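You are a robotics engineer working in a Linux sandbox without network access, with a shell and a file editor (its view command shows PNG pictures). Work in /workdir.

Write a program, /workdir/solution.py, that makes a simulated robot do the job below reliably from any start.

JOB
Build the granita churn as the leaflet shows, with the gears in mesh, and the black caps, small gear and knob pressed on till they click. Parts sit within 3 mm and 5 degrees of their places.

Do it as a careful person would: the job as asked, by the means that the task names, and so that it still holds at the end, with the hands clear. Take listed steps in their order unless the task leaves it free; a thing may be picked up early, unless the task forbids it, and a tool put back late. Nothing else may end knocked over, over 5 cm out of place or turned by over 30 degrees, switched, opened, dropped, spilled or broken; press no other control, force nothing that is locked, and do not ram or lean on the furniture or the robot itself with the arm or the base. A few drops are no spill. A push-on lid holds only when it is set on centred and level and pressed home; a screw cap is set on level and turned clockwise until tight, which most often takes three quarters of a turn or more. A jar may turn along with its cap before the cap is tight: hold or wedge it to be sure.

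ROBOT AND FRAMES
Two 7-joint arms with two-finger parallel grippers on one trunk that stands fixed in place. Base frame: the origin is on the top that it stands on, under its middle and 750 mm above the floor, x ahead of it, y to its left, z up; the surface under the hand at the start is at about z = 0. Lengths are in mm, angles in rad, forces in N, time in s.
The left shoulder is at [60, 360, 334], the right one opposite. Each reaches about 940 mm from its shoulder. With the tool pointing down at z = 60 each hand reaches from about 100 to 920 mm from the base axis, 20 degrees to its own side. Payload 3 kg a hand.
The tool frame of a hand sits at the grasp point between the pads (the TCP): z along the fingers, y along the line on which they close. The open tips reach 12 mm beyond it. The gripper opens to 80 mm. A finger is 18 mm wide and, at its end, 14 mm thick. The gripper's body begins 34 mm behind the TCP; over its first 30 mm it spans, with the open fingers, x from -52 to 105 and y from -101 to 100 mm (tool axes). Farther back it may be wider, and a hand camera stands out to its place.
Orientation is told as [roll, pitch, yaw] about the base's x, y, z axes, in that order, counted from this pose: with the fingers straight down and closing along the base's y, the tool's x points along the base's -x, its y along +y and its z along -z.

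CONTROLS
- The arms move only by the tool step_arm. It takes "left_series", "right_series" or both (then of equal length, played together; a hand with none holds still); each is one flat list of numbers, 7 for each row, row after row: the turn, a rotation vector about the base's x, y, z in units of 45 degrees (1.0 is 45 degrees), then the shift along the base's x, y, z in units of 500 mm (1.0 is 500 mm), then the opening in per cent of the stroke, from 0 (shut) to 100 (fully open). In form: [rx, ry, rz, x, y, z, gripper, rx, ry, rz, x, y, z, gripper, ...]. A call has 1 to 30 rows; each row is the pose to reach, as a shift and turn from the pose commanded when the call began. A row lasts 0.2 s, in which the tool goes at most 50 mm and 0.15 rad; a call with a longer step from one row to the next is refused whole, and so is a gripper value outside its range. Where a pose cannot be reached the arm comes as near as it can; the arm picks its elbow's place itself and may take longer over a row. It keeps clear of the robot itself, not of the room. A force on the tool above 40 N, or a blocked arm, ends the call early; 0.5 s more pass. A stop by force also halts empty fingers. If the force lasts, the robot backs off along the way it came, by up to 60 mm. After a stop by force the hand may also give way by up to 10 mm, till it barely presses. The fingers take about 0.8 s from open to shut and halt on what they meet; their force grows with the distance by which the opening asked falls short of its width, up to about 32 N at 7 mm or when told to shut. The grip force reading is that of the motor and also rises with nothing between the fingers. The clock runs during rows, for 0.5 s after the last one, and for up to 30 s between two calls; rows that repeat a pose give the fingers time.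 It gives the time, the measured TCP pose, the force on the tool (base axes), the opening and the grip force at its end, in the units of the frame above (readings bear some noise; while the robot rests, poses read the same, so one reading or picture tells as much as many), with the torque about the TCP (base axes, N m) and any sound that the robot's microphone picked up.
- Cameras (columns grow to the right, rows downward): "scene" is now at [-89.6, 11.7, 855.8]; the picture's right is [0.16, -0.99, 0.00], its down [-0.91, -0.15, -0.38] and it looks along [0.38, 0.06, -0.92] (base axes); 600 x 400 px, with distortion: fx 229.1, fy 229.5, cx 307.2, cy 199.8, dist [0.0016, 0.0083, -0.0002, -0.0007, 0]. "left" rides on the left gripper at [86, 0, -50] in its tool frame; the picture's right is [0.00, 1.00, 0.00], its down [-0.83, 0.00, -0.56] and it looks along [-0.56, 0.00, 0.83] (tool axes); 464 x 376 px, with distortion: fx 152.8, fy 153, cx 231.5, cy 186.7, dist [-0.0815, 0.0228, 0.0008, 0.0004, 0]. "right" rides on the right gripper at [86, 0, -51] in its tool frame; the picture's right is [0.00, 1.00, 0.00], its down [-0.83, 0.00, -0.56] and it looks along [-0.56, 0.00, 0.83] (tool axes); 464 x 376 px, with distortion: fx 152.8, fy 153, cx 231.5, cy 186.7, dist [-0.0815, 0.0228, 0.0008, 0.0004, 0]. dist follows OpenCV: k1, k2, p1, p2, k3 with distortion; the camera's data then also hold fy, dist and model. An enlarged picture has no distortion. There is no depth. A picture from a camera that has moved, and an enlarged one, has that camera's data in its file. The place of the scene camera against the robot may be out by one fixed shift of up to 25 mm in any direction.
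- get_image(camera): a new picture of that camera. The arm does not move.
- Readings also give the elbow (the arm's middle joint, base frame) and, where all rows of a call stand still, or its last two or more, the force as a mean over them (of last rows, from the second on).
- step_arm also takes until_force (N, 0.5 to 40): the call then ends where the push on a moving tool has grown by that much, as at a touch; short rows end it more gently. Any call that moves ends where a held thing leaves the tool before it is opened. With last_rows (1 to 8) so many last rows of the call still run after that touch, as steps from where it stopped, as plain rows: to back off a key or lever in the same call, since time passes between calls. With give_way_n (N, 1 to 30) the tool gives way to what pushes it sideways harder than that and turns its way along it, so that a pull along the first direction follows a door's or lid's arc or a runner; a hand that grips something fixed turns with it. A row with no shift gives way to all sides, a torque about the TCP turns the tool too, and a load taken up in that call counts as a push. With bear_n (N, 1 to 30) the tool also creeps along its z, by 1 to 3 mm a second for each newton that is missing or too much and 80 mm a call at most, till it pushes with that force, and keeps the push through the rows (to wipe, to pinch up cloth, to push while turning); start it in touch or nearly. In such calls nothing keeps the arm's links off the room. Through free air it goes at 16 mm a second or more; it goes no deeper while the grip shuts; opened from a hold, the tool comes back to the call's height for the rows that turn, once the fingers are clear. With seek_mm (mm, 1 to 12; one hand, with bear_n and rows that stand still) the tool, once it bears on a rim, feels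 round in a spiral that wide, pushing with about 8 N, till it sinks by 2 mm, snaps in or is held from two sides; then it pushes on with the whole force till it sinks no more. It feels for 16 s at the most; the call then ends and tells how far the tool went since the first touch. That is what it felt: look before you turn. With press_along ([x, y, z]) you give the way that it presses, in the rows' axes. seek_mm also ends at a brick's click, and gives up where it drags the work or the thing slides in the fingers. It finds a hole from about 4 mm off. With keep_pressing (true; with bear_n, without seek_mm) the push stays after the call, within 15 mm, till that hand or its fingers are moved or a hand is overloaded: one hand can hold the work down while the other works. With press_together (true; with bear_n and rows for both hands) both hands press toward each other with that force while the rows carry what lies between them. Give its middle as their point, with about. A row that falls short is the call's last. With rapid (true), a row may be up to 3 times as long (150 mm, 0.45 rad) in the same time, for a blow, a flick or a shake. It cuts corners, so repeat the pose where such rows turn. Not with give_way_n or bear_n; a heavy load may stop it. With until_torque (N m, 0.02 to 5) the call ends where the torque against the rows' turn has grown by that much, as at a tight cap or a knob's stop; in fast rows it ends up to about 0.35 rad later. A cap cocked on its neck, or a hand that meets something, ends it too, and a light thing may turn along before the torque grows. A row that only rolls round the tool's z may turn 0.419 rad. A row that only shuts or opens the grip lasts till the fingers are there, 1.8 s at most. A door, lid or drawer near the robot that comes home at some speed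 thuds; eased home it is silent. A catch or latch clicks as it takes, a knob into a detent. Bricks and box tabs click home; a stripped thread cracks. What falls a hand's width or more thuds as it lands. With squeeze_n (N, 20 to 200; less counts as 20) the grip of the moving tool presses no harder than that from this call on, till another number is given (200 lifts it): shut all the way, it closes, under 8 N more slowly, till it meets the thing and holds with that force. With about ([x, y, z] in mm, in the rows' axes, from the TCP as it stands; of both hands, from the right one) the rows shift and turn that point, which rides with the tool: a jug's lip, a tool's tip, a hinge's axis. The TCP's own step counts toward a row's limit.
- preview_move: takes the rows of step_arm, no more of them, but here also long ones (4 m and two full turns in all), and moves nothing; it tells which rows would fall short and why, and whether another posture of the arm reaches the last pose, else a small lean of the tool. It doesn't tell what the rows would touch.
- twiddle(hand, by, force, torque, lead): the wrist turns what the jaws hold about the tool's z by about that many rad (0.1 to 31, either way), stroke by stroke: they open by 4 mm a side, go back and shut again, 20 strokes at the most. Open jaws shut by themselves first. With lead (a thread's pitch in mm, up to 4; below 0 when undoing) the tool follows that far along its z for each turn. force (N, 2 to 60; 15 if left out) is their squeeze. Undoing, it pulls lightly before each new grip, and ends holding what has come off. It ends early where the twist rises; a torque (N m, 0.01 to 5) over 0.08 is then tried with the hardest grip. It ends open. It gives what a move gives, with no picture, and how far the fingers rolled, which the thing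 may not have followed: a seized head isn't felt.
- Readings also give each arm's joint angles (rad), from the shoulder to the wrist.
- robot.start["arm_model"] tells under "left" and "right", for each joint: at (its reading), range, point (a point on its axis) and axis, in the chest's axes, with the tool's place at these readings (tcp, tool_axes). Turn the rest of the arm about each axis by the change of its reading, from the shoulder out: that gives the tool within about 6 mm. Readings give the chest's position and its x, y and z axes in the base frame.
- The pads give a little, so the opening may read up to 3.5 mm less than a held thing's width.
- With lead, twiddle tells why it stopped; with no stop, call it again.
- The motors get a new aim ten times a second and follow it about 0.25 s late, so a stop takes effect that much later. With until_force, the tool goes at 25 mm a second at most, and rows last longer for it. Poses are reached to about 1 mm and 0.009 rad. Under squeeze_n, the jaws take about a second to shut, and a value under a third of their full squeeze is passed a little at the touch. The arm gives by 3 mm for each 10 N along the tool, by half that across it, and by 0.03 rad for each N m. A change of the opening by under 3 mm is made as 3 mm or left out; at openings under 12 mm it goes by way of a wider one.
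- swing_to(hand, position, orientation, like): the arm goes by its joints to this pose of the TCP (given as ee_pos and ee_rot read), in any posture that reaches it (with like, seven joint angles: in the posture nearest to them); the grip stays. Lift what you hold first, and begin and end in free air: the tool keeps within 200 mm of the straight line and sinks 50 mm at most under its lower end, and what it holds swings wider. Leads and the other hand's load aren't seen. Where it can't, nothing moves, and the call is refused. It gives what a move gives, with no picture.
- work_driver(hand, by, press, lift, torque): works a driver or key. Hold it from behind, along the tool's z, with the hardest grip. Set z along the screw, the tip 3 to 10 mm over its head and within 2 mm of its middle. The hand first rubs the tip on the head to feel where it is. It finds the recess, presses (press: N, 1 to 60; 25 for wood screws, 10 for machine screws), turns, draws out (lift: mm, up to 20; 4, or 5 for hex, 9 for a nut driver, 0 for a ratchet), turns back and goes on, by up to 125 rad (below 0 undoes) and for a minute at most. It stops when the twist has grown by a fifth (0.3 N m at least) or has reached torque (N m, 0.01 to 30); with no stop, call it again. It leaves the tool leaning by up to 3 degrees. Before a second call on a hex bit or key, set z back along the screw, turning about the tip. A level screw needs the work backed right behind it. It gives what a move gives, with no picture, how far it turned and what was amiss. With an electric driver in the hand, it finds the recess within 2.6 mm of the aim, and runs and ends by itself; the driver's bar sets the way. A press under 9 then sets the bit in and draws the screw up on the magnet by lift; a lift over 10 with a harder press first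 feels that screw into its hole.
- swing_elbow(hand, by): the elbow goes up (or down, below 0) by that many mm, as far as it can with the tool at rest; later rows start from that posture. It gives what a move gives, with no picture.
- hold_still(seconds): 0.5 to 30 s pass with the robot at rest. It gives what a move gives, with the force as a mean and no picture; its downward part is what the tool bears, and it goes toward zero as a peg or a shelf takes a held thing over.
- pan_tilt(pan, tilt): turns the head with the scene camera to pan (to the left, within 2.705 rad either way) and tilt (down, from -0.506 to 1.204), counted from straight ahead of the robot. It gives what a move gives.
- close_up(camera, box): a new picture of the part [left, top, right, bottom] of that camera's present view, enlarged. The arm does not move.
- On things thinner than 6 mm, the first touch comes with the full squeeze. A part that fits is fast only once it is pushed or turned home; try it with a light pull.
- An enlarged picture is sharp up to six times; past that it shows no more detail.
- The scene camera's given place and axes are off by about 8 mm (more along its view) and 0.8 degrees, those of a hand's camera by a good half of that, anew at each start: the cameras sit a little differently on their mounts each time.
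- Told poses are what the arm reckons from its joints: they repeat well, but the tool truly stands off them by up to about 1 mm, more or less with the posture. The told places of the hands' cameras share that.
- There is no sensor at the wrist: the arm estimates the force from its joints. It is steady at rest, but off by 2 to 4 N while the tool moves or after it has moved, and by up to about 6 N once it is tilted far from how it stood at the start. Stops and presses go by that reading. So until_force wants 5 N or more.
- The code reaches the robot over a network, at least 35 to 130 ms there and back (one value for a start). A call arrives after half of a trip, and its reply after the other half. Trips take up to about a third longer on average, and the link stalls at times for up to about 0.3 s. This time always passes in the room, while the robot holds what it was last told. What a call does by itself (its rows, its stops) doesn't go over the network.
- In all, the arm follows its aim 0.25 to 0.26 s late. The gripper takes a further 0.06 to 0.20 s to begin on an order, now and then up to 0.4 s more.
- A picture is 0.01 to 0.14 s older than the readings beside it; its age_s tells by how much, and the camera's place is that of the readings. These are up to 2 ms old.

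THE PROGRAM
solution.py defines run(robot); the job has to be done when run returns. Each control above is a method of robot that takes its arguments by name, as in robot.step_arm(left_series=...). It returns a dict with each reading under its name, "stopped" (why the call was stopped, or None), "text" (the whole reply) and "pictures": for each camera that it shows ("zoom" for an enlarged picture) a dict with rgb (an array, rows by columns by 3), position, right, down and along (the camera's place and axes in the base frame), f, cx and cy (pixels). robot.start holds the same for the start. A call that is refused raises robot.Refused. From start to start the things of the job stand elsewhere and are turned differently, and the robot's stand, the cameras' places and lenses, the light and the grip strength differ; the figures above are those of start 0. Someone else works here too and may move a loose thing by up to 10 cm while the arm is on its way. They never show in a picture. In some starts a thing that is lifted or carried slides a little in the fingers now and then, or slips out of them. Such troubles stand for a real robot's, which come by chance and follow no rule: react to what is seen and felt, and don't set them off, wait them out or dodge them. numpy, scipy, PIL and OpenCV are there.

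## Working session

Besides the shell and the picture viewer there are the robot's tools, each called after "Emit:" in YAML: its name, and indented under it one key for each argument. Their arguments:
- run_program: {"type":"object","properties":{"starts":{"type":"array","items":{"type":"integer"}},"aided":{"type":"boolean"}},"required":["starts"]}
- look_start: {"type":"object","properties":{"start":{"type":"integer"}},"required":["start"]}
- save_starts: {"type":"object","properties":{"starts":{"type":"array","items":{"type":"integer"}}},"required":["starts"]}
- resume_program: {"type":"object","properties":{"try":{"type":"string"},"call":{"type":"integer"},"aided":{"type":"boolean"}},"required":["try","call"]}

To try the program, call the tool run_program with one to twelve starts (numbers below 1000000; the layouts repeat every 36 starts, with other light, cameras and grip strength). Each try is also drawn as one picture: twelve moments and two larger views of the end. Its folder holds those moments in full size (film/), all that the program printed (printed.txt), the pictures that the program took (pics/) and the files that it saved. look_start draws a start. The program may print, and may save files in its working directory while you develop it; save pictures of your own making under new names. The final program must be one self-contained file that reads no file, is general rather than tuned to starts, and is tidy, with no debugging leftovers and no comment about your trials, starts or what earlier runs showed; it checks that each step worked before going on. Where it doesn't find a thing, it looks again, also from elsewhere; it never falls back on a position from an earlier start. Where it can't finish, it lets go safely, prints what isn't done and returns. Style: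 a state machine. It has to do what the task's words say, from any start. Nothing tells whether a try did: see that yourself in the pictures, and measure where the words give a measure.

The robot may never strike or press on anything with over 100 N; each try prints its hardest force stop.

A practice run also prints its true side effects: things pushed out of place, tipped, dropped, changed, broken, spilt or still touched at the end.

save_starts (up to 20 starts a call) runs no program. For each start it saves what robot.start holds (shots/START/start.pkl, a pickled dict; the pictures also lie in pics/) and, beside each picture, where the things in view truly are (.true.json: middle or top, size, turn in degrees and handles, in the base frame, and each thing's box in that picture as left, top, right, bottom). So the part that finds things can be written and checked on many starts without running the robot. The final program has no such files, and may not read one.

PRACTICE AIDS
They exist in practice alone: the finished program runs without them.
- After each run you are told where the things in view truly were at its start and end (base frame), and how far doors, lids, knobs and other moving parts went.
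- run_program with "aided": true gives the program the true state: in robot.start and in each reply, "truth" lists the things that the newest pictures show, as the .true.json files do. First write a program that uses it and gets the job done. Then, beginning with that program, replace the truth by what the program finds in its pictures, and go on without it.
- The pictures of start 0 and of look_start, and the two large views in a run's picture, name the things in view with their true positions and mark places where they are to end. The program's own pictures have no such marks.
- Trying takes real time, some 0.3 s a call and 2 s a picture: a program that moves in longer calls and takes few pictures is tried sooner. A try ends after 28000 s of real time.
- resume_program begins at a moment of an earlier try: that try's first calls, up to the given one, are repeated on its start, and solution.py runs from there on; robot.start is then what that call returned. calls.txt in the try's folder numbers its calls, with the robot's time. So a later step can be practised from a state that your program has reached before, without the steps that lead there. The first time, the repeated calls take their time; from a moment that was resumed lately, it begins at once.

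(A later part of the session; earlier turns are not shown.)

```bash
cd /workdir && cat src/i_churn.py | sed -n 420,842p
```

```text
        self.traces = [origin(pose) * (1, 1, 0) for pose in poses]
        self.clues, self.decoys = list(self.traces), []
        self.parts.remove(self.part)

    def adopt(self, plan):
        self.plan, self.aim = plan, inverse(self.seat()) @ plan.target

    # ------------------------------------------------------------ states: getting to know the bench

    def rise(self):
        for hand in self.hands:
            hand.move(raised(hand.pose, max(0, SURVEY_HEIGHT - hand.pose[2, 3])))
        return self.survey

    def survey(self):
        self.close_views, self.wide_views = [], []
        for hand in self.hands:
            views = []
            for _ in self.tour(hand, self.setbacks):
                views.append(hand.look(BELOW_FINGERS))
                self.wide_views.append(hand.look_wide())
            if not views:
                raise Trouble(f'the {hand.name} hand reached no point of view')
            hand.wood = np.median([view.wood for view in views if view.colours], 0)
            self.close_views += views
        self.walls = np.minimum(bench_limits(self.wide_views) - 5, 735)
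        return self.find_stand

    def find_stand(self):
        found = candidates(STAND.rests, self.close_views, 0)
        if not found:
            raise Trouble('the stand is not to be seen')
        self.stand = Part(STAND, *found[0][1:])
        self.parts = [self.stand]
        return self.calibrate

    def calibrate(self):
        """Finds how each camera truly sits on its hand, from views all round the stand.

        The hand that gets farther round it also tells where the stand is.
        """
        stand, seen = self.stand, []
        rounds = [self.views_round_stand(hand) for hand in reversed(self.hands)]
        for views in sorted(filter(None, rounds), key=lambda views: norm(np.mean([view.pose[:2, 0] for view in views], 0))):
            pose, support = fit_camera(stand.shape, stand.pose, views, bool(seen))
            if support > 0.7 and len(views) > 1:
                hand = views[0].hand
                hand.correction, hand.aimed = inverse(views[0].told) @ views[0].pose, True
                stand.local, seen = pose, seen + views
        if not seen:
            raise Trouble('the cameras could not be calibrated on the stand')
        for view in self.close_views + self.wide_views:
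            view.pose = view.told @ view.hand.correction
        vote = badge_side(stand.pose, seen + self.close_views)
        if abs(vote) < 0.1:
            raise Trouble('the badge on the stand is not to be seen')
        stand.local = stand.pose @ turn(Z * PI * (vote < 0))
        return self.map_bench

    def map_bench(self):
        for kind in (PACK, CAN, PADDLE, LID, BRIDGE, LARGE_GEAR, CAP, SMALL_GEAR, KNOB):
            missing = sum(step.kind is kind for step in STEPS)
            for mark, rest, spot in candidates(kind.rests[:1], self.close_views, missing):
                if missing and mark > FOUND and self.is_new(part := Part(kind, rest, spot)):
                    self.parts.append(part)
                    missing -= 1
        self.clutter = clutter(obstacle_points(self.wide_views), self.parts)
        self.wide_views = []
        return self.choose

    # ------------------------------------------------------------ states: fetching a part

    def choose(self):
        """Picks the next part and a plan for it: straight to its seat if that is easy, else by way of a free spot."""
        if len(self.built) == len(STEPS):
            return self.finish
        if not self.loose():
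            return self.seek
        best = self.cheapest(self.loose(), self.seats, EASY)
        in_reach = [] if best else [part for part in self.loose() if self.best_plan(part, None, HARD)]
        for offer in (self.stopovers, self.seats, functools.partial(self.stopovers, bound=HARD),
                      self.turnovers, functools.partial(self.turnovers, index=2)):
            best = best or self.cheapest(in_reach, offer, HARD)
        if not best:
            return self.make_room
        self.adopt(best)
        best.part.local = best.part_pose
        return self.approach

    def make_room(self):
        """Plans a short tug, at the next part or else at the stand, after which a hand can take that part."""
        choices = [(part, [part]) for part in self.loose()]
        if any(norm(origin(part.pose) - origin(self.stand.pose)) < 320 for part in self.loose()):
            choices.append((self.stand, [part for part in self.built if part.kind is PACK]))
        for thing, handles in choices:
            plans = [plan for part in handles for plan in self.tug_holds(part, 1 if part.holder else 10)]
            plans.sort(key=lambda plan: plan.cost)
            for length in (42, 75, 110) if plans else ():
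                tugs = [tug for way in length * circle(12) if (tug := self.best_tug(thing, plans, way))]
                if tugs:
                    self.plan = min(tugs, key=lambda tug: tug.cost)
                    return self.tug
        return self.trim_margins

    def trim_margins(self):
        """Gives up some of the safety margin over the clutter near the next part; the hand will feel its way there."""
        for part in self.loose():
            self.clutter[norm(self.clutter[:, :2] - origin(part.pose)[:2]) < 150, 2] -= 12
        self.setbacks += 4
        raise Trouble(f'there is no clear way to take the {self.step.kind.name}')

    def tug(self):
        """Slides a part over the bench, or the stand by a pack that sits in it."""
        hand, part, plan = self.hand, self.part, self.plan
        thing, way = part.holder or part, origin(plan.bring.poses[2]) - origin(plan.fetch.poses[2])
        self.setbacks += 2
        self.go_to(plan.fetch)
        hand.grip(opening_for(plan.grasp))
        if thing is part:
            part.local = plan.part_pose
            self.sight_loose(8, 0.35, False)
        pose = part.spot @ plan.grasp.pose if thing is part else plan.fetch.poses[2]
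        self.come_near(pose, plan.fetch.lift)
        if plan.grasp.width:
            self.close_fingers(pose)
            hand.slide(way + Z, pace=3, until_force=34)
        elif not hand.slide(-Z * (plan.fetch.lift + 4), pace=3, until_force=TOUCH):
            hand.slide(-Z * 2.5)
            hand.slide(way, pace=3, until_force=25)
        moved = shift(*(origin(hand.pose) - origin(pose))[:2])
        thing.local = moved @ thing.spot @ turn(Z * plan.grasp.skew) @ thing.rest.pose if thing is part else moved @ thing.pose
        self.retreat = plan.bring.poses[1][2, 3], plan.bring.poses[0]
        self.let_go()
        if not plan.grasp.width:
            self.mislay(part.pose)
        return self.resume if thing is part else self.seek_stand

    def approach(self):
        self.go_to(self.plan.fetch)
        if self.hand.opening < Hand.STROKE:
            self.hand.grip(Hand.STROKE)
        self.sight_loose(8, 0.35, True)
        shifted = norm(self.part.skin - carry(self.plan.part_pose, self.part.shape.skin)).max()
        if shifted > 4:
            self.retreat = None
            return self.choose
        return self.grasp

    def grasp(self):
        part, hand = self.part, self.hand
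        hand.grip(opening_for(self.plan.grasp))
        self.come_near(part.spot @ self.plan.grasp.pose, self.plan.fetch.lift)
        self.sight_loose(2, 0.2, False)
        self.close_on(part.spot @ self.plan.grasp.pose)
        way_out = self.trunk.way_out(part.skin)
        if way_out.any():
            hand.slide(Z * 5)
            hand.slide(way_out, pace=10)
        return self.carry

    def come_near(self, pose, height):
        self.hand.move(raised(pose @ shift(z=-self.plan.grasp.entry), height), until_force=BUMP)

    def close_fingers(self, pose):
        """Goes down around the part and grips it."""
        entry = self.plan.grasp.entry
        for stop in (pose @ shift(z=-entry), pose @ shift(z=-5)) if entry else [raised(pose, 5)]:
            self.hand.move(stop, pace=6, until_force=TOUCH + 1)
        self.hand.move(pose, pace=3)
        self.hand.grip(0)
        if abs(self.hand.gap - self.plan.grasp.width) > 2.5:
            raise Lost(f'the fingers did not close on the {self.part.kind.name} as they should')

    def close_on(self, pose):
        """Grips the part and notes how it lies in the fingers."""
        part, hand = self.part, self.hand
        self.close_fingers(pose)
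        part.local = part.local if part.holder else part.spot @ turn(Z * self.plan.grasp.skew) @ part.rest.pose
        view = self.look(hand, part, 10)
        x, _, z = carry(inverse(view.tool), origin(pose))
        nod = rotvec_between(view.tool, pose) @ pose[:3, 1]
        part.holder, part.local = hand, shift(x, 0, z) @ turn(Y * nod) @ inverse(pose) @ part.pose
        seen, self.clarity = self.fit_load(view, part.local)
        self.bias = inverse(seen) @ part.local
        hand.take_on(carry(part.local, part.shape.skin))
        self.clicks = hand.clicks

    def carry(self):
        self.back_off()
        self.sight_load()
        self.go_to(self.plan.bring)
        return self.set_down if on_bench(self.part.kind, self.plan.target) else self.insert

    def route(self):
        """Plans anew for the part in the hand: to its seat or, after repeated trouble, to a free spot."""
        part, plan, hand = self.part, self.plan, self.hand
        room, load = self.room(hand), carry(part.local, part.shape.skin[::8])
        offers = [self.seats, self.stopovers] if self.setbacks % 3 else [self.stopovers, self.seats]
        for offer in offers + [self.turnovers, functools.partial(self.turnovers, index=2)]:
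            targets = offer(part)
            places = self.allowed(hand, priced(room, targets, inverse(part.local), plan.grasp.width + RELEASE))
            bring = targets and best_way(room, hand.arm, places, hand.gap, load, HARD, *self.heights(targets))
            if bring:
                self.adopt(plan._replace(bring=bring, target=targets[bring.end][1]))
                return self.carry
        raise Trouble(f'there is nowhere to take the {part.kind.name}')

    def set_down(self):
        part, hand = self.part, self.hand
        self.sight_load()
        pose = self.plan.target @ inverse(part.local)
        hand.move(raised(pose, NEAR))
        if hand.slide(-Z * (NEAR - 5), pace=5, until_force=TOUCH):
            hand.slide(-Z * min(7, hand.clearance - 1.6), pace=1.2, until_force=5)
        rest = min(part.kind.rests, key=lambda each: norm(each.pose[2, :3] - self.plan.target[2, :3]))
        part.lay(rest, self.plan.target @ inverse(rest.pose))
        self.let_go()
        self.setbacks += 1
        return self.choose

    # ------------------------------------------------------------ states: building it in

    def insert(self):
        """Brings the part over its seat, looking at both on the way down."""
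        part, step, hand = self.part, self.step, self.hand
        for height in (step.lead + 14, step.lead + 2.5):
            self.sight_load()
            self.sight_seat()
            over = raised(self.seat() @ self.aim, height) @ inverse(part.local)
            hand.align(over, carry(part.local, part.shape.skin[::10]))
        self.retreat = over[2, 3] + 8, self.retreat[1]
        return self.lower

    def lower(self):
        """Lowers the part till it bears, and feels for the way on wherever it catches."""
        hand, catches = self.hand, 0
        while self.height() > 4:
            before = self.height()
            way, pace = (12, 1.5) if before > self.step.lead - 4 or catches else (before - 3, 4)
            if not hand.slide(-Z * min(way, before - 2), pace=pace, until_force=TOUCH) and self.height() > before - 1:
                self.sight_load()
                if self.height() < max(4, self.step.lead - 60):
                    break
                catches += 1
                if catches > 4:
                    raise Trouble(f'the {self.part.kind.name} did not go in')
                self.work_free(catches)
        return self.press

    def work_free(self, catches):
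        """Twists the large gear into mesh; feels in a spiral for any other hole."""
        hand, down = self.hand, [0, 0, -1]
        if self.part.kind is LARGE_GEAR and self.height() < GEAR_THICKNESS + 1 and catches % 2:
            twists = np.outer(np.sin(np.arange(1, 17) * PI / 8), (0, 0, 0, 0, 0, 0.12))
            hand.rows(twists, bear_n=6, press_along=down, about=(origin(self.part.pose) - origin(hand.pose)).tolist())
        else:
            hand.rows(np.zeros((3, 6)), bear_n=12, seek_mm=3, press_along=down)

    def press(self):
        for push in (16, 23) if self.step.clicks else (10,):
            if self.hand.clicks == self.clicks:
                self.hand.slide(-Z * (max(self.height(), 0) + 3 + 0.4 * push), pace=1.2, until_force=push)
        return self.centre if self.part.kind is LID else self.release

    def centre(self):
        """Draws the can and the paddle onto the stand's axis by the lid, so that the bridge will go on."""
        off = origin(self.stand.pose) - origin(self.part.pose)
        self.hand.align(shift(*off[:2], 0.6) @ self.hand.pose, np.zeros((1, 3)))
        for part in self.built[-2:]:
            part.local = shift(*-origin(part.local)[:2]) @ part.local
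        return self.release

    def release(self):
        self.part.attach(self.stand, self.seat() @ self.aim)
        self.let_go()
        return self.check

    def check(self):
        """Looks whether the part sits as it should."""
        part, hand = self.part, self.hand
        hand.grip(Hand.STROKE)
        if not self.sight_built():
            raise Lost(f'the {part.kind.name} is not on its seat')
        clicked = hand.clicks != self.clicks
        if self.height() > (5 if clicked else 2.5) or self.step.clicks and not clicked:
            self.setbacks += 2
            return self.push_home if self.step.clicks and self.height() < 5 else self.retake
        self.built.append(part)
        self.setbacks, self.barred, self.traces, self.clues, self.decoys = 0, [], [], [], []
        return self.choose

    def retake(self):
        """Takes off a part that is not home, to set it on anew; a light pull tells whether it is fast after all."""
        hand, pose = self.hand, self.part.pose @ hold_of(self.part.rest, self.plan.grasp)
        self.go_to(self.plan.bring)
        hand.grip(opening_for(self.plan.grasp))
        self.come_near(pose, NEAR)
        self.retreat = pose[2, 3] + self.step.lead + 14, self.retreat[1]
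        self.close_on(pose)
        if hand.slide(Z * 8, pace=1.5, until_force=12):
            return self.carry
        self.clicks -= self.step.clicks
        return self.press

    def push_home(self):
        """Presses on the top of a part that has not clicked, with the fingers shut."""
        part, hand = self.part, self.hand
        top = part.skin[:, 2].max()
        room, ends = self.room(hand, without=part), [tool_at(*origin(part.pose)[:2], top + 11.7, yaw) for yaw in spins(0)]
        way = best_way(room, hand.arm, priced(room, [(0.0, end) for end in ends], np.eye(4), 0), 0, NO_LOAD,
                       HARD, rise=70)
        if not way:
            raise Trouble(f'there is no way to press on the {part.kind.name}')
        self.go_to(way)
        hand.grip(0)
        hand.move(raised(way.poses[-1], 5), pace=10)
        hand.slide(-Z * 24, pace=1.2, until_force=30)
        self.back_off()
        return self.retake if hand.clicks == self.clicks else self.check

    # ------------------------------------------------------------ states: trouble and the end

    def recover(self):
        """Gets the hand back into free air and decides where to take up the job again."""
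        if self.wide_views or not self.stand:
            return self.survey
        if self.failed in (self.trim_margins, self.route):
            self.barred = []
        if self.failed in (self.grasp, self.tug):
            self.barred.append((self.hand.name, self.plan.fetch.poses[-1]))
        if not self.plan or self.part not in self.parts:
            return self.choose
        part, hand = self.part, self.hand
        if part in self.built:
            if self.retreat:
                self.let_go()
            return self.seek_stand if self.failed == self.tug else self.choose
        if hand.held_gap:
            self.back_off()
            return self.seek_stand if isinstance(self.trouble, StandMoved) else self.route
        slipped, missed = part.holder is hand, isinstance(self.trouble, Lost)
        if slipped and self.failed in (self.insert, self.lower, self.press):
            return self.release
        if slipped or missed:
            self.mislay(part.pose, *[self.plan.part_pose] * slipped)
        self.let_go()
        return self.seek_stand if isinstance(self.trouble, StandMoved) else self.resume

    def resume(self):
        """Takes up the job again by what has become of the part."""
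        if self.part not in self.parts:
            return self.seek
        if self.part.holder is self.hand:
            return self.route
        return self.choose if self.part.holder is None or self.part in self.built else self.check

    def seek(self):
        """Looks for a missing part: around where it was last seen, then all over the bench."""
        kind = self.step.kind
        if self.clues:
            views = self.views_over(self.clues.pop(0), 170, 300)
        else:
            self.setbacks, self.decoys = self.setbacks + 3, self.decoys[-3:]
            views = [hand.look(BELOW_FINGERS) for hand in self.hands for _ in self.tour(hand, self.setbacks)]
        finds = [(mark, Part(kind, rest, spot)) for mark, rest, spot in candidates(kind.rests, views, 3) if mark > LIKELY]
        finds = sorted(((mark - self.doubt(find), find) for mark, find in finds), key=lambda each: -each[0])
        self.leads = [find for mark, find in finds if mark > LIKELY]
        return self.inspect

    def inspect(self):
        """Takes a close look at the likeliest lead, to tell whether it is the part and which way up it lies."""
        kind = self.step.kind
        leads = [lead for lead in self.leads if all(norm(origin(lead.spot) - decoy) > 20 for decoy in self.decoys)]
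        if not leads:
            return self.seek
        near, skin = origin(leads[0].spot), leads[0].skin
        mark, rest, spot = identify(kind, self.views_over(skin[::10], 25, skin[:, 2].max() + 130), near)
        if mark < FOUND or mark - self.doubt(part := Part(kind, rest, spot)) < FOUND:
            self.decoys.append(near)
            self.setbacks += 1
            return self.inspect if len(self.decoys) % 2 else self.seek
        self.parts.append(part)
        if self.was_there(part) > LIKELY:
            self.clutter = apart_from([part], self.clutter)
        return self.choose

    def seek_stand(self):
        """Finds the stand again after it has been moved."""
        stand = self.stand
        views = self.views_over(origin(stand.pose), 220, 380)
        found = [spot for mark, _, spot in candidates(STAND.rests, views, 0) if mark > 0.2
                 and norm(origin(spot) - origin(stand.pose)) < 160]
        if found:
            stand.local = found[0] @ turn(Z * PI * (found[0][:3, 0] @ stand.pose[:3, 0] < 0))
        self.sight_stand(views)
        return self.resume

    def give_up(self):
        """Puts down what is held, clears the hands away and tells what is left to do."""
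        for last_step in (self.put_away, *(functools.partial(self.park, hand) for hand in self.hands)):
            try:
                last_step()
            except (Trouble, self.robot.Refused) as trouble:
                print(f'give_up: {trouble}')
        print('Not done:', ', '.join(step.kind.name for step in STEPS[len(self.built):]) or 'parking the hands')

    def put_away(self):
        if self.plan and self.hand.held_gap:
            self.back_off()
            self.adopt(self.plan._replace(bring=self.plan.fetch, target=self.plan.part_pose))
            self.go_to(self.plan.bring)
            self.set_down()
        elif self.plan:
            self.let_go()

    def finish(self):
        for hand in self.hands:
            self.park(hand)
        print('The churn is built.')


def run(robot):
    Churn(robot).run()
```

```bash
cd /workdir && cat src/g_kit.py src/h_survey.py
```

```text
# ---------------------------------------------------------------- how the parts lie, are held and go together

CELL = 3.0
BENCH = np.stack(np.meshgrid(np.arange(-20, 790, CELL), np.arange(-1000, 790, CELL), indexing='ij'), -1)
PAD = np.array([(x, 0, z) for x in np.linspace(-9, 9, 19) for z in np.linspace(-7, 11.7, 19)])
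LEANS = ((0.0, 0.0), (0.2, 0.5), (-0.2, 0.6), (0.4, 1.0), (-0.4, 1.2), (0.6, 1.8))
FINE = (0.0, PI / 36, -PI / 36)
EASY, HARD = 5.5, 30.0  # bounds on the cost of a plan; a grasp that costs more will only do for a tug

# The closing fingers turn the part on the bench by `skew`. They come in along their own axis for the last `entry` mm.
Grasp = collections.namedtuple('Grasp', 'pose width cost skew entry', defaults=[0.0, 0.0])


def pinches(width, tip, top, headings, leans=LEANS, x=0.0, y=0.0, cost=0.0, beyond=0.0):
    """Grasps with the fingertips at the height `tip`, and the pads, as far as they lie below `top`, around (x, y).

    That point lies `beyond` mm farther out toward the tips of a leaning hand.
    """
    grasps = []
    for heading, (lean, lean_cost) in itertools.product(headings, leans):
        pose = tool_at(0, 0, 0, heading, lean)
        pad, ahead = carry(pose, PAD), unit(pose[:3, 2] * (1, 1, 0))
        z = max(tip - pad[:, 2].min(), 2.5 - carry(pose, hand_corners(0)[8:])[:, 2].min())
        touching = pad[pad[:, 2] + z < top]
        if len(touching) > 12:
            middle = touching.mean(0) + beyond * ahead
            if np.sum(np.abs((touching - middle) @ ahead + 2 * (cost > HARD)) < 0.5) >= 3:
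                grasps.append(Grasp(shift(x - middle[0], y - middle[1], z) @ pose, width, cost + lean_cost))
    return grasps


def reaches(width, tip, top, headings, cost=0.0):
    """Grasps with the hand leaning far over, for things that lie close to the robot."""
    leans = ((-0.55, 2.0), (0.8, 2.2), (0.88, 2.4), (0.95, 2.6), (-0.62, 2.8))
    return [grasp for beyond in (0, 3, 5.5, 8, 10.5) for grasp in pinches(
        width, tip, top, headings, leans, cost=cost + beyond ** 2 / 12 + HARD * (beyond > 4), beyond=beyond)]


def askew(grasps):
    """The grasps, and the same with the hand turned so that it has to swing the part round as it closes."""
    return grasps + [Grasp(turn(Z * skew) @ grasp.pose, grasp.width, grasp.cost + 3 + 4 * abs(skew), skew)
                     for grasp in grasps for skew in (0.3, -0.3, 0.65, -0.65)]


def slants(width, x, z, y=0.0, cost=0.0, entry=0.0):
    """Grasps at a point by a hand that leans toward +x; leaning the other way, it turns that side of the part up."""
    leans = ((0, PI / 4, 0.0), (0, 0.62, 0.3), (0, 0.95, 0.3), (PI, -PI / 4, 0.3), (PI, -0.62, 0.5))
    return [Grasp(tool_at(x, y, z, heading, lean), width, cost + extra, entry=entry) for heading, lean, extra in leans]


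def lifts(width, tip, top, places=(0,), headings=(0, PI)):
    """Grasps, at some places along x, that only serve to bring a fallen part to a better spot."""
    leans = LEANS + ((-0.55, 2.0), (0.85, 2.4))
    return [grasp for x in places for grasp in pinches(width, tip, top, headings, leans, x, cost=EASY + abs(x) / 30)]


def drags(top, places=(0,)):
    """Grasps of no width: the fingertips only bear on the top of a fallen part, to draw it out of a tight spot."""
    grasps = []
    for x, heading, lean in itertools.product(places, spins(PI / 6), (0, 0.45, -0.45, 0.9)):
        pose = tool_at(0, 0, 0, heading, lean)
        touch = carry(pose, (-9 * np.sign(lean), 0, 11.7))
        grasps.append(Grasp(shift(*(x, 0, top) - touch) @ pose, 0.0, HARD + 15 + 2 * abs(lean) + abs(x) / 20))
    return grasps


def spins(period):
    """The turns after which a thing is the same again; a period of 0 stands for a round thing."""
    return np.arange(0, 2 * PI - 0.01, period or PI / 12)


class Rest:
    """A way in which a part lies on the bench; `pose` is the part's pose in a frame on the bench below it.

    It is looked for at the height `level`. It is the same again after a turn by `period`,
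    and nearly the same after one by `alike`.
    """

    def __init__(self, shape, level, period, grasps, alike=None, pose=np.eye(4)):
        self.shape, self.level, self.pose = shape.moved(pose), level, pose
        self.period, self.alike = period, alike or period
        self.grasps = sorted(grasps, key=lambda grasp: grasp.cost)
        self.radius = norm(self.shape.skin[:, :2]).max()

    def stencil(self):
        """Weights, a millimetre apart, that respond to the paint as it shows from straight above."""
        reach = np.arange(-np.ceil(self.radius) - 21, np.ceil(self.radius) + 22)
        points = np.stack(np.meshgrid(reach, reach, [0], indexing='ij'), -1).reshape(-1, 3)
        inside = np.concatenate([self.shape.shows_paint(chunk, Z * 1e5) for chunk in np.array_split(points, 20)])
        apart = ndimage.distance_transform_edt(~inside.reshape(len(reach), -1))
        inside, around = apart < 1.5, (apart > 6) & (apart < 20)
        return (inside / inside.sum() - 0.9 * around / around.sum()).astype(np.float32)

    def response(self, share, yaw):
        size = len(self.stencil)
        cells = 2 * int(size / CELL / 2) + 1
        warp = cv2.getRotationMatrix2D((size // 2, size // 2), np.degrees(yaw), 1 / CELL)
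        warp[:, 2] += cells // 2 - size // 2
        weights = cv2.warpAffine(cv2.GaussianBlur(self.stencil, (0, 0), CELL / 2), warp, (cells, cells))
        return cv2.filter2D(share, -1, weights * CELL ** 2, borderType=cv2.BORDER_REPLICATE)


# Built in, a part is the same again after a turn by `period`. It is laid out in the first of its `rests`;
# after a fall it may be in another one.
Kind = collections.namedtuple('Kind', 'name shape period rests')


def upright(name, shape, level, period, grasps, alike=None):
    return Kind(name, shape, period, [Rest(shape, level, period, grasps, alike)])


def add_side(kind, height, grasps, spin=0.0, alike=PI, shape=None):
    """Lets a part lie with its axis at `height` and its top toward +x."""
    pose = shift(-kind.shape.skin[:, 2].max() / 2, 0, height) @ turn(Y * PI / 2) @ turn(Z * spin)
    kind.rests.append(Rest(shape or kind.shape, 1.5 * height, 2 * PI, grasps, alike, pose))


def add_upside_down(kind, grasps, spin=0.0):
    top = kind.shape.skin[:, 2].max()
    kind.rests.append(Rest(kind.shape, top, kind.period, grasps, pose=shift(z=top) @ turn(Y * PI) @ turn(Z * spin)))


def knob_kind():
    """The knob lies on its side: a hand that leans one way takes it, and leans the other way to set it on."""
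    shape, lying = knob_shape(), shift(-16.5, 0, 8.5) @ turn(Y * np.radians(88))
    grasps = (pinches(18, 1.4, 15.6, [0], ((PI / 4, 0.0), (0.65, 0.4), (0.92, 0.6)), x=2.5)
              + askew(pinches(18, 1.4, 15.6, [0, PI], LEANS[:5], cost=EASY) + reaches(18, 1.4, 13, [0, PI], EASY))
              + pinches(33, 1.4, 15.6, [PI / 2, -PI / 2], LEANS[:5], cost=EASY + 3)
              + reaches(33, 1.4, 13, [PI / 2, -PI / 2], EASY + 3))
    return Kind('knob', shape, 0, [Rest(shape, 9, 2 * PI, grasps, PI, lying)])


STAND = upright('stand', stand_shape(), 80, PI, [])
PACK = upright('chiller pack', pack_shape(), 80, PI,
               askew(pinches(20, 75.8, 92, [0]) + reaches(20, 75.8, 92, [0]))
               + pinches(66, 75.8, 92, [PI / 2], cost=0.2) + pinches(66, 82, 92, [PI / 2], cost=1.7)
               + [grasp for x in (20, -20) for grasp in pinches(20, 75.8, 92, [0], x=x, cost=1.2)]
               + reaches(66, 80, 92, [PI / 2]))
CAN = upright('can', can_shape(), 103, 0,
              pinches(3.6, 78, 105, [0, PI], y=40.6) + pinches(3.6, 95.7, 105, [0, PI], y=40.6, cost=2.5))
PADDLE = upright('paddle', paddle_shape(), 70, PI / 2, pinches(10, 110, 134, np.arange(4) * PI / 8))
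LID = upright('lid', lid_shape(), 9, 0,
              pinches(27, 12, 27, [0]) + pinches(27, 17, 27, [0], cost=2.0) + reaches(27, 13, 27, FINE))
BRIDGE = upright('bridge', bridge_shape(), 6, 2 * PI,
                 [grasp for x in (2, 18, -15, 55, -50, 88, -88) for grasp in pinches(
                     30, 1.6, 9, [0, PI], x=x, cost=abs(x - 2) / 15)]
                 + pinches(7.5, 11.5, 24, np.arange(1, 24) * PI / 12, x=AXLE_X, cost=5.0), PI)
CAP = upright('cap', cap_shape(), 12, 0, pinches(19, 2.2, 16, [0]) + reaches(19, 2.2, 16, FINE))
SMALL_GEAR = upright('small gear', small_gear_shape(), 10, PI / 6,
                     pinches(16.5, 13.2, 20.5, [0, PI / 12]) + reaches(16.5, 13, 20.5, np.arange(4) * PI / 24))
LARGE_GEAR = upright('large gear', large_gear_shape(), 8, 2 * PI,
                     pinches(50.5, 1.6, 11, spins(PI / 12)) + reaches(50.5, 1.6, 11, spins(PI / 12)), PI / 12)
CRANK_PIN = with_crank_pin(Shape(GREY))
KNOB = knob_kind()

add_side(PACK, 10.05, slants(66, 43.6, 16.4) + slants(66, 30, 16.4, cost=0.5) + slants(66, 30, 20, cost=1.5)
         + lifts(66, 1.6, 17, (0, 20, -20, 36, -36)) + drags(20.1, (0, 34, -34)), PI / 2, shape=striped_pack_shape())
add_side(PACK, 33.05, slants(20, 43.6, 48) + slants(20, 32, 54, cost=0.5) + lifts(20, 46, 63, (0, 20, -20, 36, -36))
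         + drags(66.1, (0, 28, -28)), shape=striped_pack_shape())
add_side(CAN, 42, slants(4.5, 47, 45, 40.3, entry=40) + slants(4.5, 47, 45, -40.3, entry=40) + drags(83.5, (0, 30, -30)))
add_side(PADDLE, 27.4, slants(10, 48, 29) + lifts(10, 15, 33, (20, 45)) + lifts(54.9, 42, 57, (-20, -50)), PI / 4, 2 * PI)
add_side(CAP, 10, slants(19, 8, 16.4) + slants(19, 11, 20, cost=1.0) + lifts(19, 1.6, 18)
         + lifts(18, 1.6, 17, headings=(PI / 2, -PI / 2)) + drags(19.5), alike=PI / 2)
add_upside_down(CAP, slants(19, 10, 20) + lifts(19, 2.2, 16, headings=[0]))
add_side(SMALL_GEAR, 13.3, slants(16.5, 16.5, 16.4) + lifts(26.4, 1.6, 20, [-5])
         + lifts(22, 3, 20, headings=(PI / 2, -PI / 2)) + drags(26, [-5]), PI / 12)
add_upside_down(SMALL_GEAR, slants(26.4, 6.7, 20) + lifts(26.4, 9, 22, headings=[0]), PI / 12)

# The leaflet's steps. A part goes to the place `at` on its `base`, at the height `z` and the turn `yaw`
# in the stand's frame. It first meets something `lead` mm above that.
Step = collections.namedtuple('Step', 'kind base at z yaw lead clicks')
STEPS = (
    [Step(PACK, STAND, carry(pose, -Y * SLOT_Y)[:2], FLOOR_Z, yaw_of(pose), 73, False) for pose in QUARTERS]
    + [Step(CAN, STAND, (0, 0), FLOOR_Z, 0, 94, False),
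       Step(PADDLE, STAND, (0, 0), 16, 0, 101, False),
       Step(LID, PADDLE, (0, 0), 110, 0, 55, False),
       Step(BRIDGE, STAND, (0, 0), BRIDGE_Z, 0, 25, False)]
    + [Step(CAP, STAND, (side * POST_X, 0), 150, 0, 14, True) for side in (1, -1)]
    + [Step(SMALL_GEAR, BRIDGE, (0, 0), 150.8, 0, 15, True),
       Step(LARGE_GEAR, BRIDGE, (AXLE_X, 0), 151, -PI / 2, 16, False),
       Step(KNOB, LARGE_GEAR, (CRANK_RADIUS, 0), 163.3, 0, 14, True)])


class Part:
    """A part of the kit. Its pose is told in the frame of its `holder`: the bench (None), a hand or the stand."""

    def __init__(self, kind, rest, spot):
        self.kind, self.shape = kind, kind.shape
        self.lay(rest, spot)

    def lay(self, rest, spot):
        self.rest, self.holder, self.local = rest, None, spot @ rest.pose

    def attach(self, holder, pose):
        self.holder, self.local = holder, inverse(holder.pose) @ pose

    @property
    def pose(self):
        return self.local if self.holder is None else self.holder.pose @ self.local

    @property
    def spot(self):
        return self.pose @ inverse(self.rest.pose)

    @property
    def skin(self):
        return carry(self.pose, self.shape.skin)


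# ---------------------------------------------------------------- choosing a grasp and the ways to and from it

# The poses of a way lead from free air down to the `end`-th of the poses that were on offer.
Way = collections.namedtuple('Way', 'cost poses lift posture end')
NEAR, RELEASE = 35.0, 9.0
NO_LOAD = -50 * Z[None]  # a point inside the hand
DRIFTS = ((0, 0.0), (70, 0.0), (70, 0.9), (70, -0.9), (130, 0.0), (110, 1.5), (110, -1.5))  # how far, and which way round


def opening_for(grasp):
    return min(Hand.STROKE, (grasp.width + 18 * abs(np.sin(grasp.skew))) / np.cos(grasp.skew) + 12)


def hold_of(rest, grasp):
    """The tool's pose in the frame of the part, once the fingers have closed on it."""
    return inverse(rest.pose) @ turn(-Z * grasp.skew) @ grasp.pose


def tightness(room):
    return 2.5 * np.exp(-room / 7) if room > 1.5 else np.inf


def on_bench(kind, pose):
    return carry(pose, kind.shape.skin)[:, 2].min() < FLOOR_Z / 2


def priced(room, targets, hold, gap):
    """The (cost, tool pose) pairs for holding a part at each of the `targets` (cost, pose)."""
    return [(cost + tightness(room.around_hand(pose @ hold, gap)), pose @ hold) for cost, pose in targets]


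def between(start, end, count):
    return [shift(*(origin(end) - origin(start)) * share) @ start for share in np.linspace(0, 1, count)]


def passable(room, near, hover, gap, load):
    """Whether the hand and its load have room between two poses close to the robot."""
    poses = between(near, hover, 13)
    passed = np.vstack([carry(pose, load) for pose in poses[4::2]])
    slanting = norm(origin(hover)[:2] - origin(near)[:2]) > 1
    return (room.around_trunk(passed) > 4 and (not slanting or room.around_points(passed, False).min() > 3)
            and all(room.around_hand(pose, gap) > 1.5 for pose in poses))


def best_way(room, arm, ends, gap, load, bound, plumbs=(NEAR, 22.0), rise=130.0):
    """The cheapest way down to one of the `ends` (cost, tool pose), with `load` (points) in the hand on part of it.

    Its last stretch, as long as one of the `plumbs`, is plumb. Close to the robot it may come in on a slant.
    """
    best = None
    for index, (cost, end) in sorted(enumerate(ends), key=lambda each: each[1][0]):
        if cost >= bound:
            break
        outward = np.r_[min(origin(end)[:2] - np.vstack([(0, 0), room.trunk.axes]), key=norm), 0]
        close = norm(outward) < 300
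        least = close and room.best_posture(arm, [end], bound - cost)
        for (drift, aside), lift in itertools.product(DRIFTS, plumbs) if least else [(DRIFTS[0], plumbs[0])] * (not close):
            extra = cost + drift / 300 + abs(aside) / 2 + (plumbs[0] - lift) / 15
            if close and extra + least[0] >= bound:
                continue
            near, hover = raised(end, lift), shift(*carry(turn(Z * aside), drift * unit(outward)) + Z * rise) @ end
            found = ((not close or passable(room, near, hover, gap, load))
                     and room.best_posture(arm, between(hover, near, 2 + close) + [end], bound - extra))
            if found:
                bound = extra + found[0]
                best = Way(bound, [hover, near, end], lift, found[1], index)
    return best


# ---------------------------------------------------------------- finding the parts on the bench

def paint_map(views, paint, level):
    """For each cell of the bench, the share of the views that show the paint at that height over it."""
    points = np.concatenate([BENCH, np.full(BENCH.shape[:2] + (1,), level)], -1)
    total, count = np.zeros((2,) + BENCH.shape[:2], np.float32)
    for view in views:
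        pixels = view.project(points)
        seen = view.contains(pixels)
        total[seen] += sample(view.likeness(paint), pixels[seen])
        count += seen
    return total / (count + 0.5)


def proposals(rest, views, count):
    """The likeliest poses of a part, judged by its paint alone."""
    share = paint_map(views, rest.shape.paint, rest.level)
    yaws = np.arange(0, rest.alike, 0.2 if rest.radius < 60 else 0.1) if rest.alike > 1 else [0.0]
    scores = np.array([rest.response(share, yaw) for yaw in yaws])
    best, poses = scores.max(0), []
    while len(poses) < count and best.max() > 0.08:
        cell = np.unravel_index(best.argmax(), best.shape)
        poses.append(standing(*BENCH[cell], 0, yaws[scores[:, cell[0], cell[1]].argmax()]))
        best[norm(BENCH - BENCH[cell]) < np.clip(1.3 * rest.radius, 20, 42)] = 0
    return poses


def merit(shape, pose, views):
    """0 to 1: how well the two best views bear a pose out."""
    marks = sorted(support * np.sqrt(max(paint, 0)) * min(1.0, 1.5 * shown)
                   for support, paint, shown in (evidence(shape, pose, view) for view in views))
    return float(np.mean(marks[-2:])) if marks else 0.0


def settle(rest, spot, views, span=8.0, turned=True):
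    """Fits a part that lies within `span` of a spot and may be `turned`; returns the true spot and its merit."""
    shape, middle = rest.shape, carry(spot, rest.shape.skin.mean(0))
    views = sorted((view for view in views if view.contains(view.project(middle), 8)),
                   key=lambda view: norm(origin(view.pose) - middle))[:4]
    if not views:
        return spot, 0.0
    freedom = np.array([span, span, 0, 0, 0, min(0.25, 1.2 * span / rest.radius) * (rest.alike > 1)])
    spot = fit(shape, search(shape, spot, views, freedom), views, freedom, (4, 3, 2, 2))[0]
    if turned and 0 < rest.alike < 1 and views[0].pixel_size(middle) < 0.8:
        freedom = np.array([1, 1, 0, 0, 0, rest.alike / 2])
        spot = fit(shape, search(shape, spot, views, freedom, 1.5), views, freedom, (3, 2, 2))[0]
    yaws = np.arange(0.0, rest.period - 0.01, rest.alike) if rest.period and turned else [0.0]
    spots = [spot @ turn(Z * yaw) for yaw in yaws]
    if len(spots) == 2:
        spots[1] = fit(shape, search(shape, spots[1], views, freedom / 2), views, freedom, (4, 3, 2, 2))[0]
    merits = [merit(shape, each, views) for each in spots]
    return spots[np.argmax(merits)], max(merits)


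def candidates(rests, views, count):
    """The (merit, rest, spot) at which a part may lie in one of the `rests`, the best first."""
    found = [(mark, rest, spot) for rest in rests
             for spot, mark in (settle(rest, guess, views) for guess in proposals(rest, views, count + 4))]
    return sorted(found, key=lambda each: -each[0])


def identify(kind, views, near):
    """The (merit, rest, spot) that best explains close views of a part which lies `near` a point."""
    found = [(0.0, None, None)]
    for rest in kind.rests:
        turns = np.arange(0, rest.alike, 0.4) if rest.alike > 1 and rest.radius < 25 else [0.0]
        for guess in proposals(rest, views, 2):
            if norm(origin(guess) - near) < 10 + rest.radius:
                found += [(mark, rest, spot) for spot, mark in (settle(rest, guess @ turn(Z * yaw), views) for yaw in turns)]
    return max(found, key=lambda each: each[0])


def pin_mark(pose, view):
    """0 to 1: how well a view bears out the crank pin of a large gear in this pose."""
    points, normals, expected = visible_edges(CRANK_PIN, pose, view, 3.0)
    if len(points) < 8:
        return 0.0
    pixels, image = view.project(carry(pose, points)), view.blurred(1.0)
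    edges = edge_strength(sample(image, pixels + normals) - sample(image, pixels - normals), expected).mean()
    return edges * (0.3 + sample(view.likeness(GREY), view.project(carry(pose, CRANK_PIN.skin))).mean())


def crank_turned(pose, views):
    """The large gear's pose after the turn that brings its crank pin to where the views show one."""
    yaws = wrap(np.arange(0, 2 * PI, 0.02))
    marks = np.array([np.mean([pin_mark(pose @ turn(Z * yaw), view) for view in views]) for yaw in yaws])
    return pose @ turn(Z * yaws[np.argmax(marks - 0.1 * np.minimum(np.abs(yaws), 0.5))])


def overlap(a, b):
    return a.shape.distance(carry(inverse(a.pose), b.skin)).min() < -2


def badge_side(pose, views):
    """Above 0 if the stand's yellow badge shows on the pose's -y side, below 0 if on the other; 0 if unseen."""
    vote = 0.0
    for side, view in itertools.product((1, -1), views):
        points = carry(pose, [(x, -74 * side, 43 + z) for x in (-8, 0, 8) for z in (-8, 0, 8)])
        facing = unit(origin(view.pose) - points[4]) @ pose[:3, 1] * -side
        if facing > 0.15 and view.shows(points).all():
            yellow, teal = (sample(view.likeness(paint), view.project(points)).mean() for paint in (YELLOW, TEAL))
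            vote += side * facing * (2 * yellow - teal)
    return vote


# ---------------------------------------------------------------- mapping everything else

def level_warp(view, z):
    """The homography from (x, y) at the height z to the view's pixels."""
    back = inverse(view.pose)
    return view.matrix() @ np.c_[back[:3, :2], back[:3, 2] * z + back[:3, 3]]


def raised_points(view, others):
    """Points that stand off the bench, found by sweeping a level upward till the views agree."""
    def plain(each):
        tones = each.blurred(0.6) - (each.wood[0], 0, 0)
        return np.where(each.open[..., None], tones, 9).astype(np.float32)

    levels, size = np.arange(0, 300, 4.0), tuple(view.size)
    own, theirs = plain(view), [plain(other) for other in others]
    slopes = [cv2.blur(np.abs(cv2.Sobel(view.blurred(0.8), -1, *way)).sum(2), (5, 5)) for way in ((1, 0), (0, 1))]
    rows, columns = np.nonzero((np.minimum(*slopes) > 0.12) & (view.likeness(WOOD) < 0.5)
                               & ndimage.binary_erosion(view.open, iterations=3))
    costs = []
    for z in levels:
        back, each = np.linalg.inv(level_warp(view, z)), []
        for other, tones in zip(others, theirs):
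            warped = cv2.warpPerspective(tones, level_warp(other, z) @ back, size,
                                         flags=cv2.INTER_LINEAR | cv2.WARP_INVERSE_MAP, borderValue=(9, 9, 9))
            change = np.minimum(cv2.transform(cv2.absdiff(warped, own), np.ones((1, 3))), 0.5)
            each.append(cv2.blur(change, (7, 7))[rows, columns])
        costs.append(np.sort(each, 0)[:2].mean(0))
    costs = np.array(costs)
    height, least = levels[costs.argmin(0)], costs.min(0)
    rival = np.where(np.abs(levels[:, None] - height) > 15, costs, 1).min(0)
    sure = (least < 0.2) & (least < 0.75 * rival) & (height > 10) & (height < levels[-1])
    return view.on_level(np.c_[columns, rows][sure], height[sure, None])


def obstacle_points(views):
    """Points on whatever stands on the bench; each is borne out by two views."""
    clouds = []
    for view in views:
        others = sorted(views, key=lambda other: norm(origin(other.pose) - origin(view.pose)))[1:5]
        clouds.append(thinned(raised_points(view, others), 5.0))
    points = np.vstack(clouds)
    votes = sum(cKDTree(cloud).query_ball_point(points, 10.0, return_length=True) >= 3 for cloud in clouds if len(cloud))
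    return thinned(points[votes >= 2], 6.0)


def bench_limits(views):
    """How far the bench was seen to reach ahead and to the left; walls may begin there."""
    wooden = ndimage.binary_opening(paint_map(views, WOOD, 0) > 0.4, iterations=5)
    labels = ndimage.label(wooden)[0]
    return BENCH[labels == np.bincount(labels[wooden]).argmax()].max(0)


def apart_from(parts, points):
    """The points that do not lie over or beside one of the parts."""
    for part in parts:
        sides = ConvexHull(part.skin[:, :2]).equations
        points = points[(points[:, :2] @ sides[:, :2].T + sides[:, 2]).max(1) > 14]
    return points


def clutter(points, parts):
    """Balls on the things that are not parts of the kit.

    The cameras miss thin upright pieces, so a low thing of some size is taken to be as tall as a pack,
    and anything that is well out of the hands' way as taller than the stand.
    """
    points = apart_from(parts, points)
    cells = np.round((points[:, :2] - BENCH[0, 0]) / 8).astype(int)
    keep = ((cells >= 0) & (cells < 250)).all(1)
    heights = np.zeros((250, 250))
    np.maximum.at(heights, tuple(cells[keep].T), points[keep, 2])
    labels, count = ndimage.label(ndimage.binary_dilation(heights > 0))
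    kit, balls = cKDTree(np.vstack([part.skin[:, :2] for part in parts])), [np.zeros((0, 3))]
    for label in range(1, count + 1):
        footprint = ndimage.binary_erosion(ndimage.binary_fill_holes(labels == label))
        if footprint.sum() < 12:
            continue
        places, tops = BENCH[0, 0] + 8 * np.argwhere(footprint), heights[footprint]
        tops = np.maximum(tops, np.where(kit.query(places)[0] > 170, 210, 88 * (np.percentile(tops, 90) < 150)))
        balls += [np.c_[places, tops * share] for share in np.linspace(1, 0.1, 9)]
    balls = np.vstack(balls)
    return as_balls(thinned(balls[balls[:, 2] > 0], 8.0), 6.0)
```

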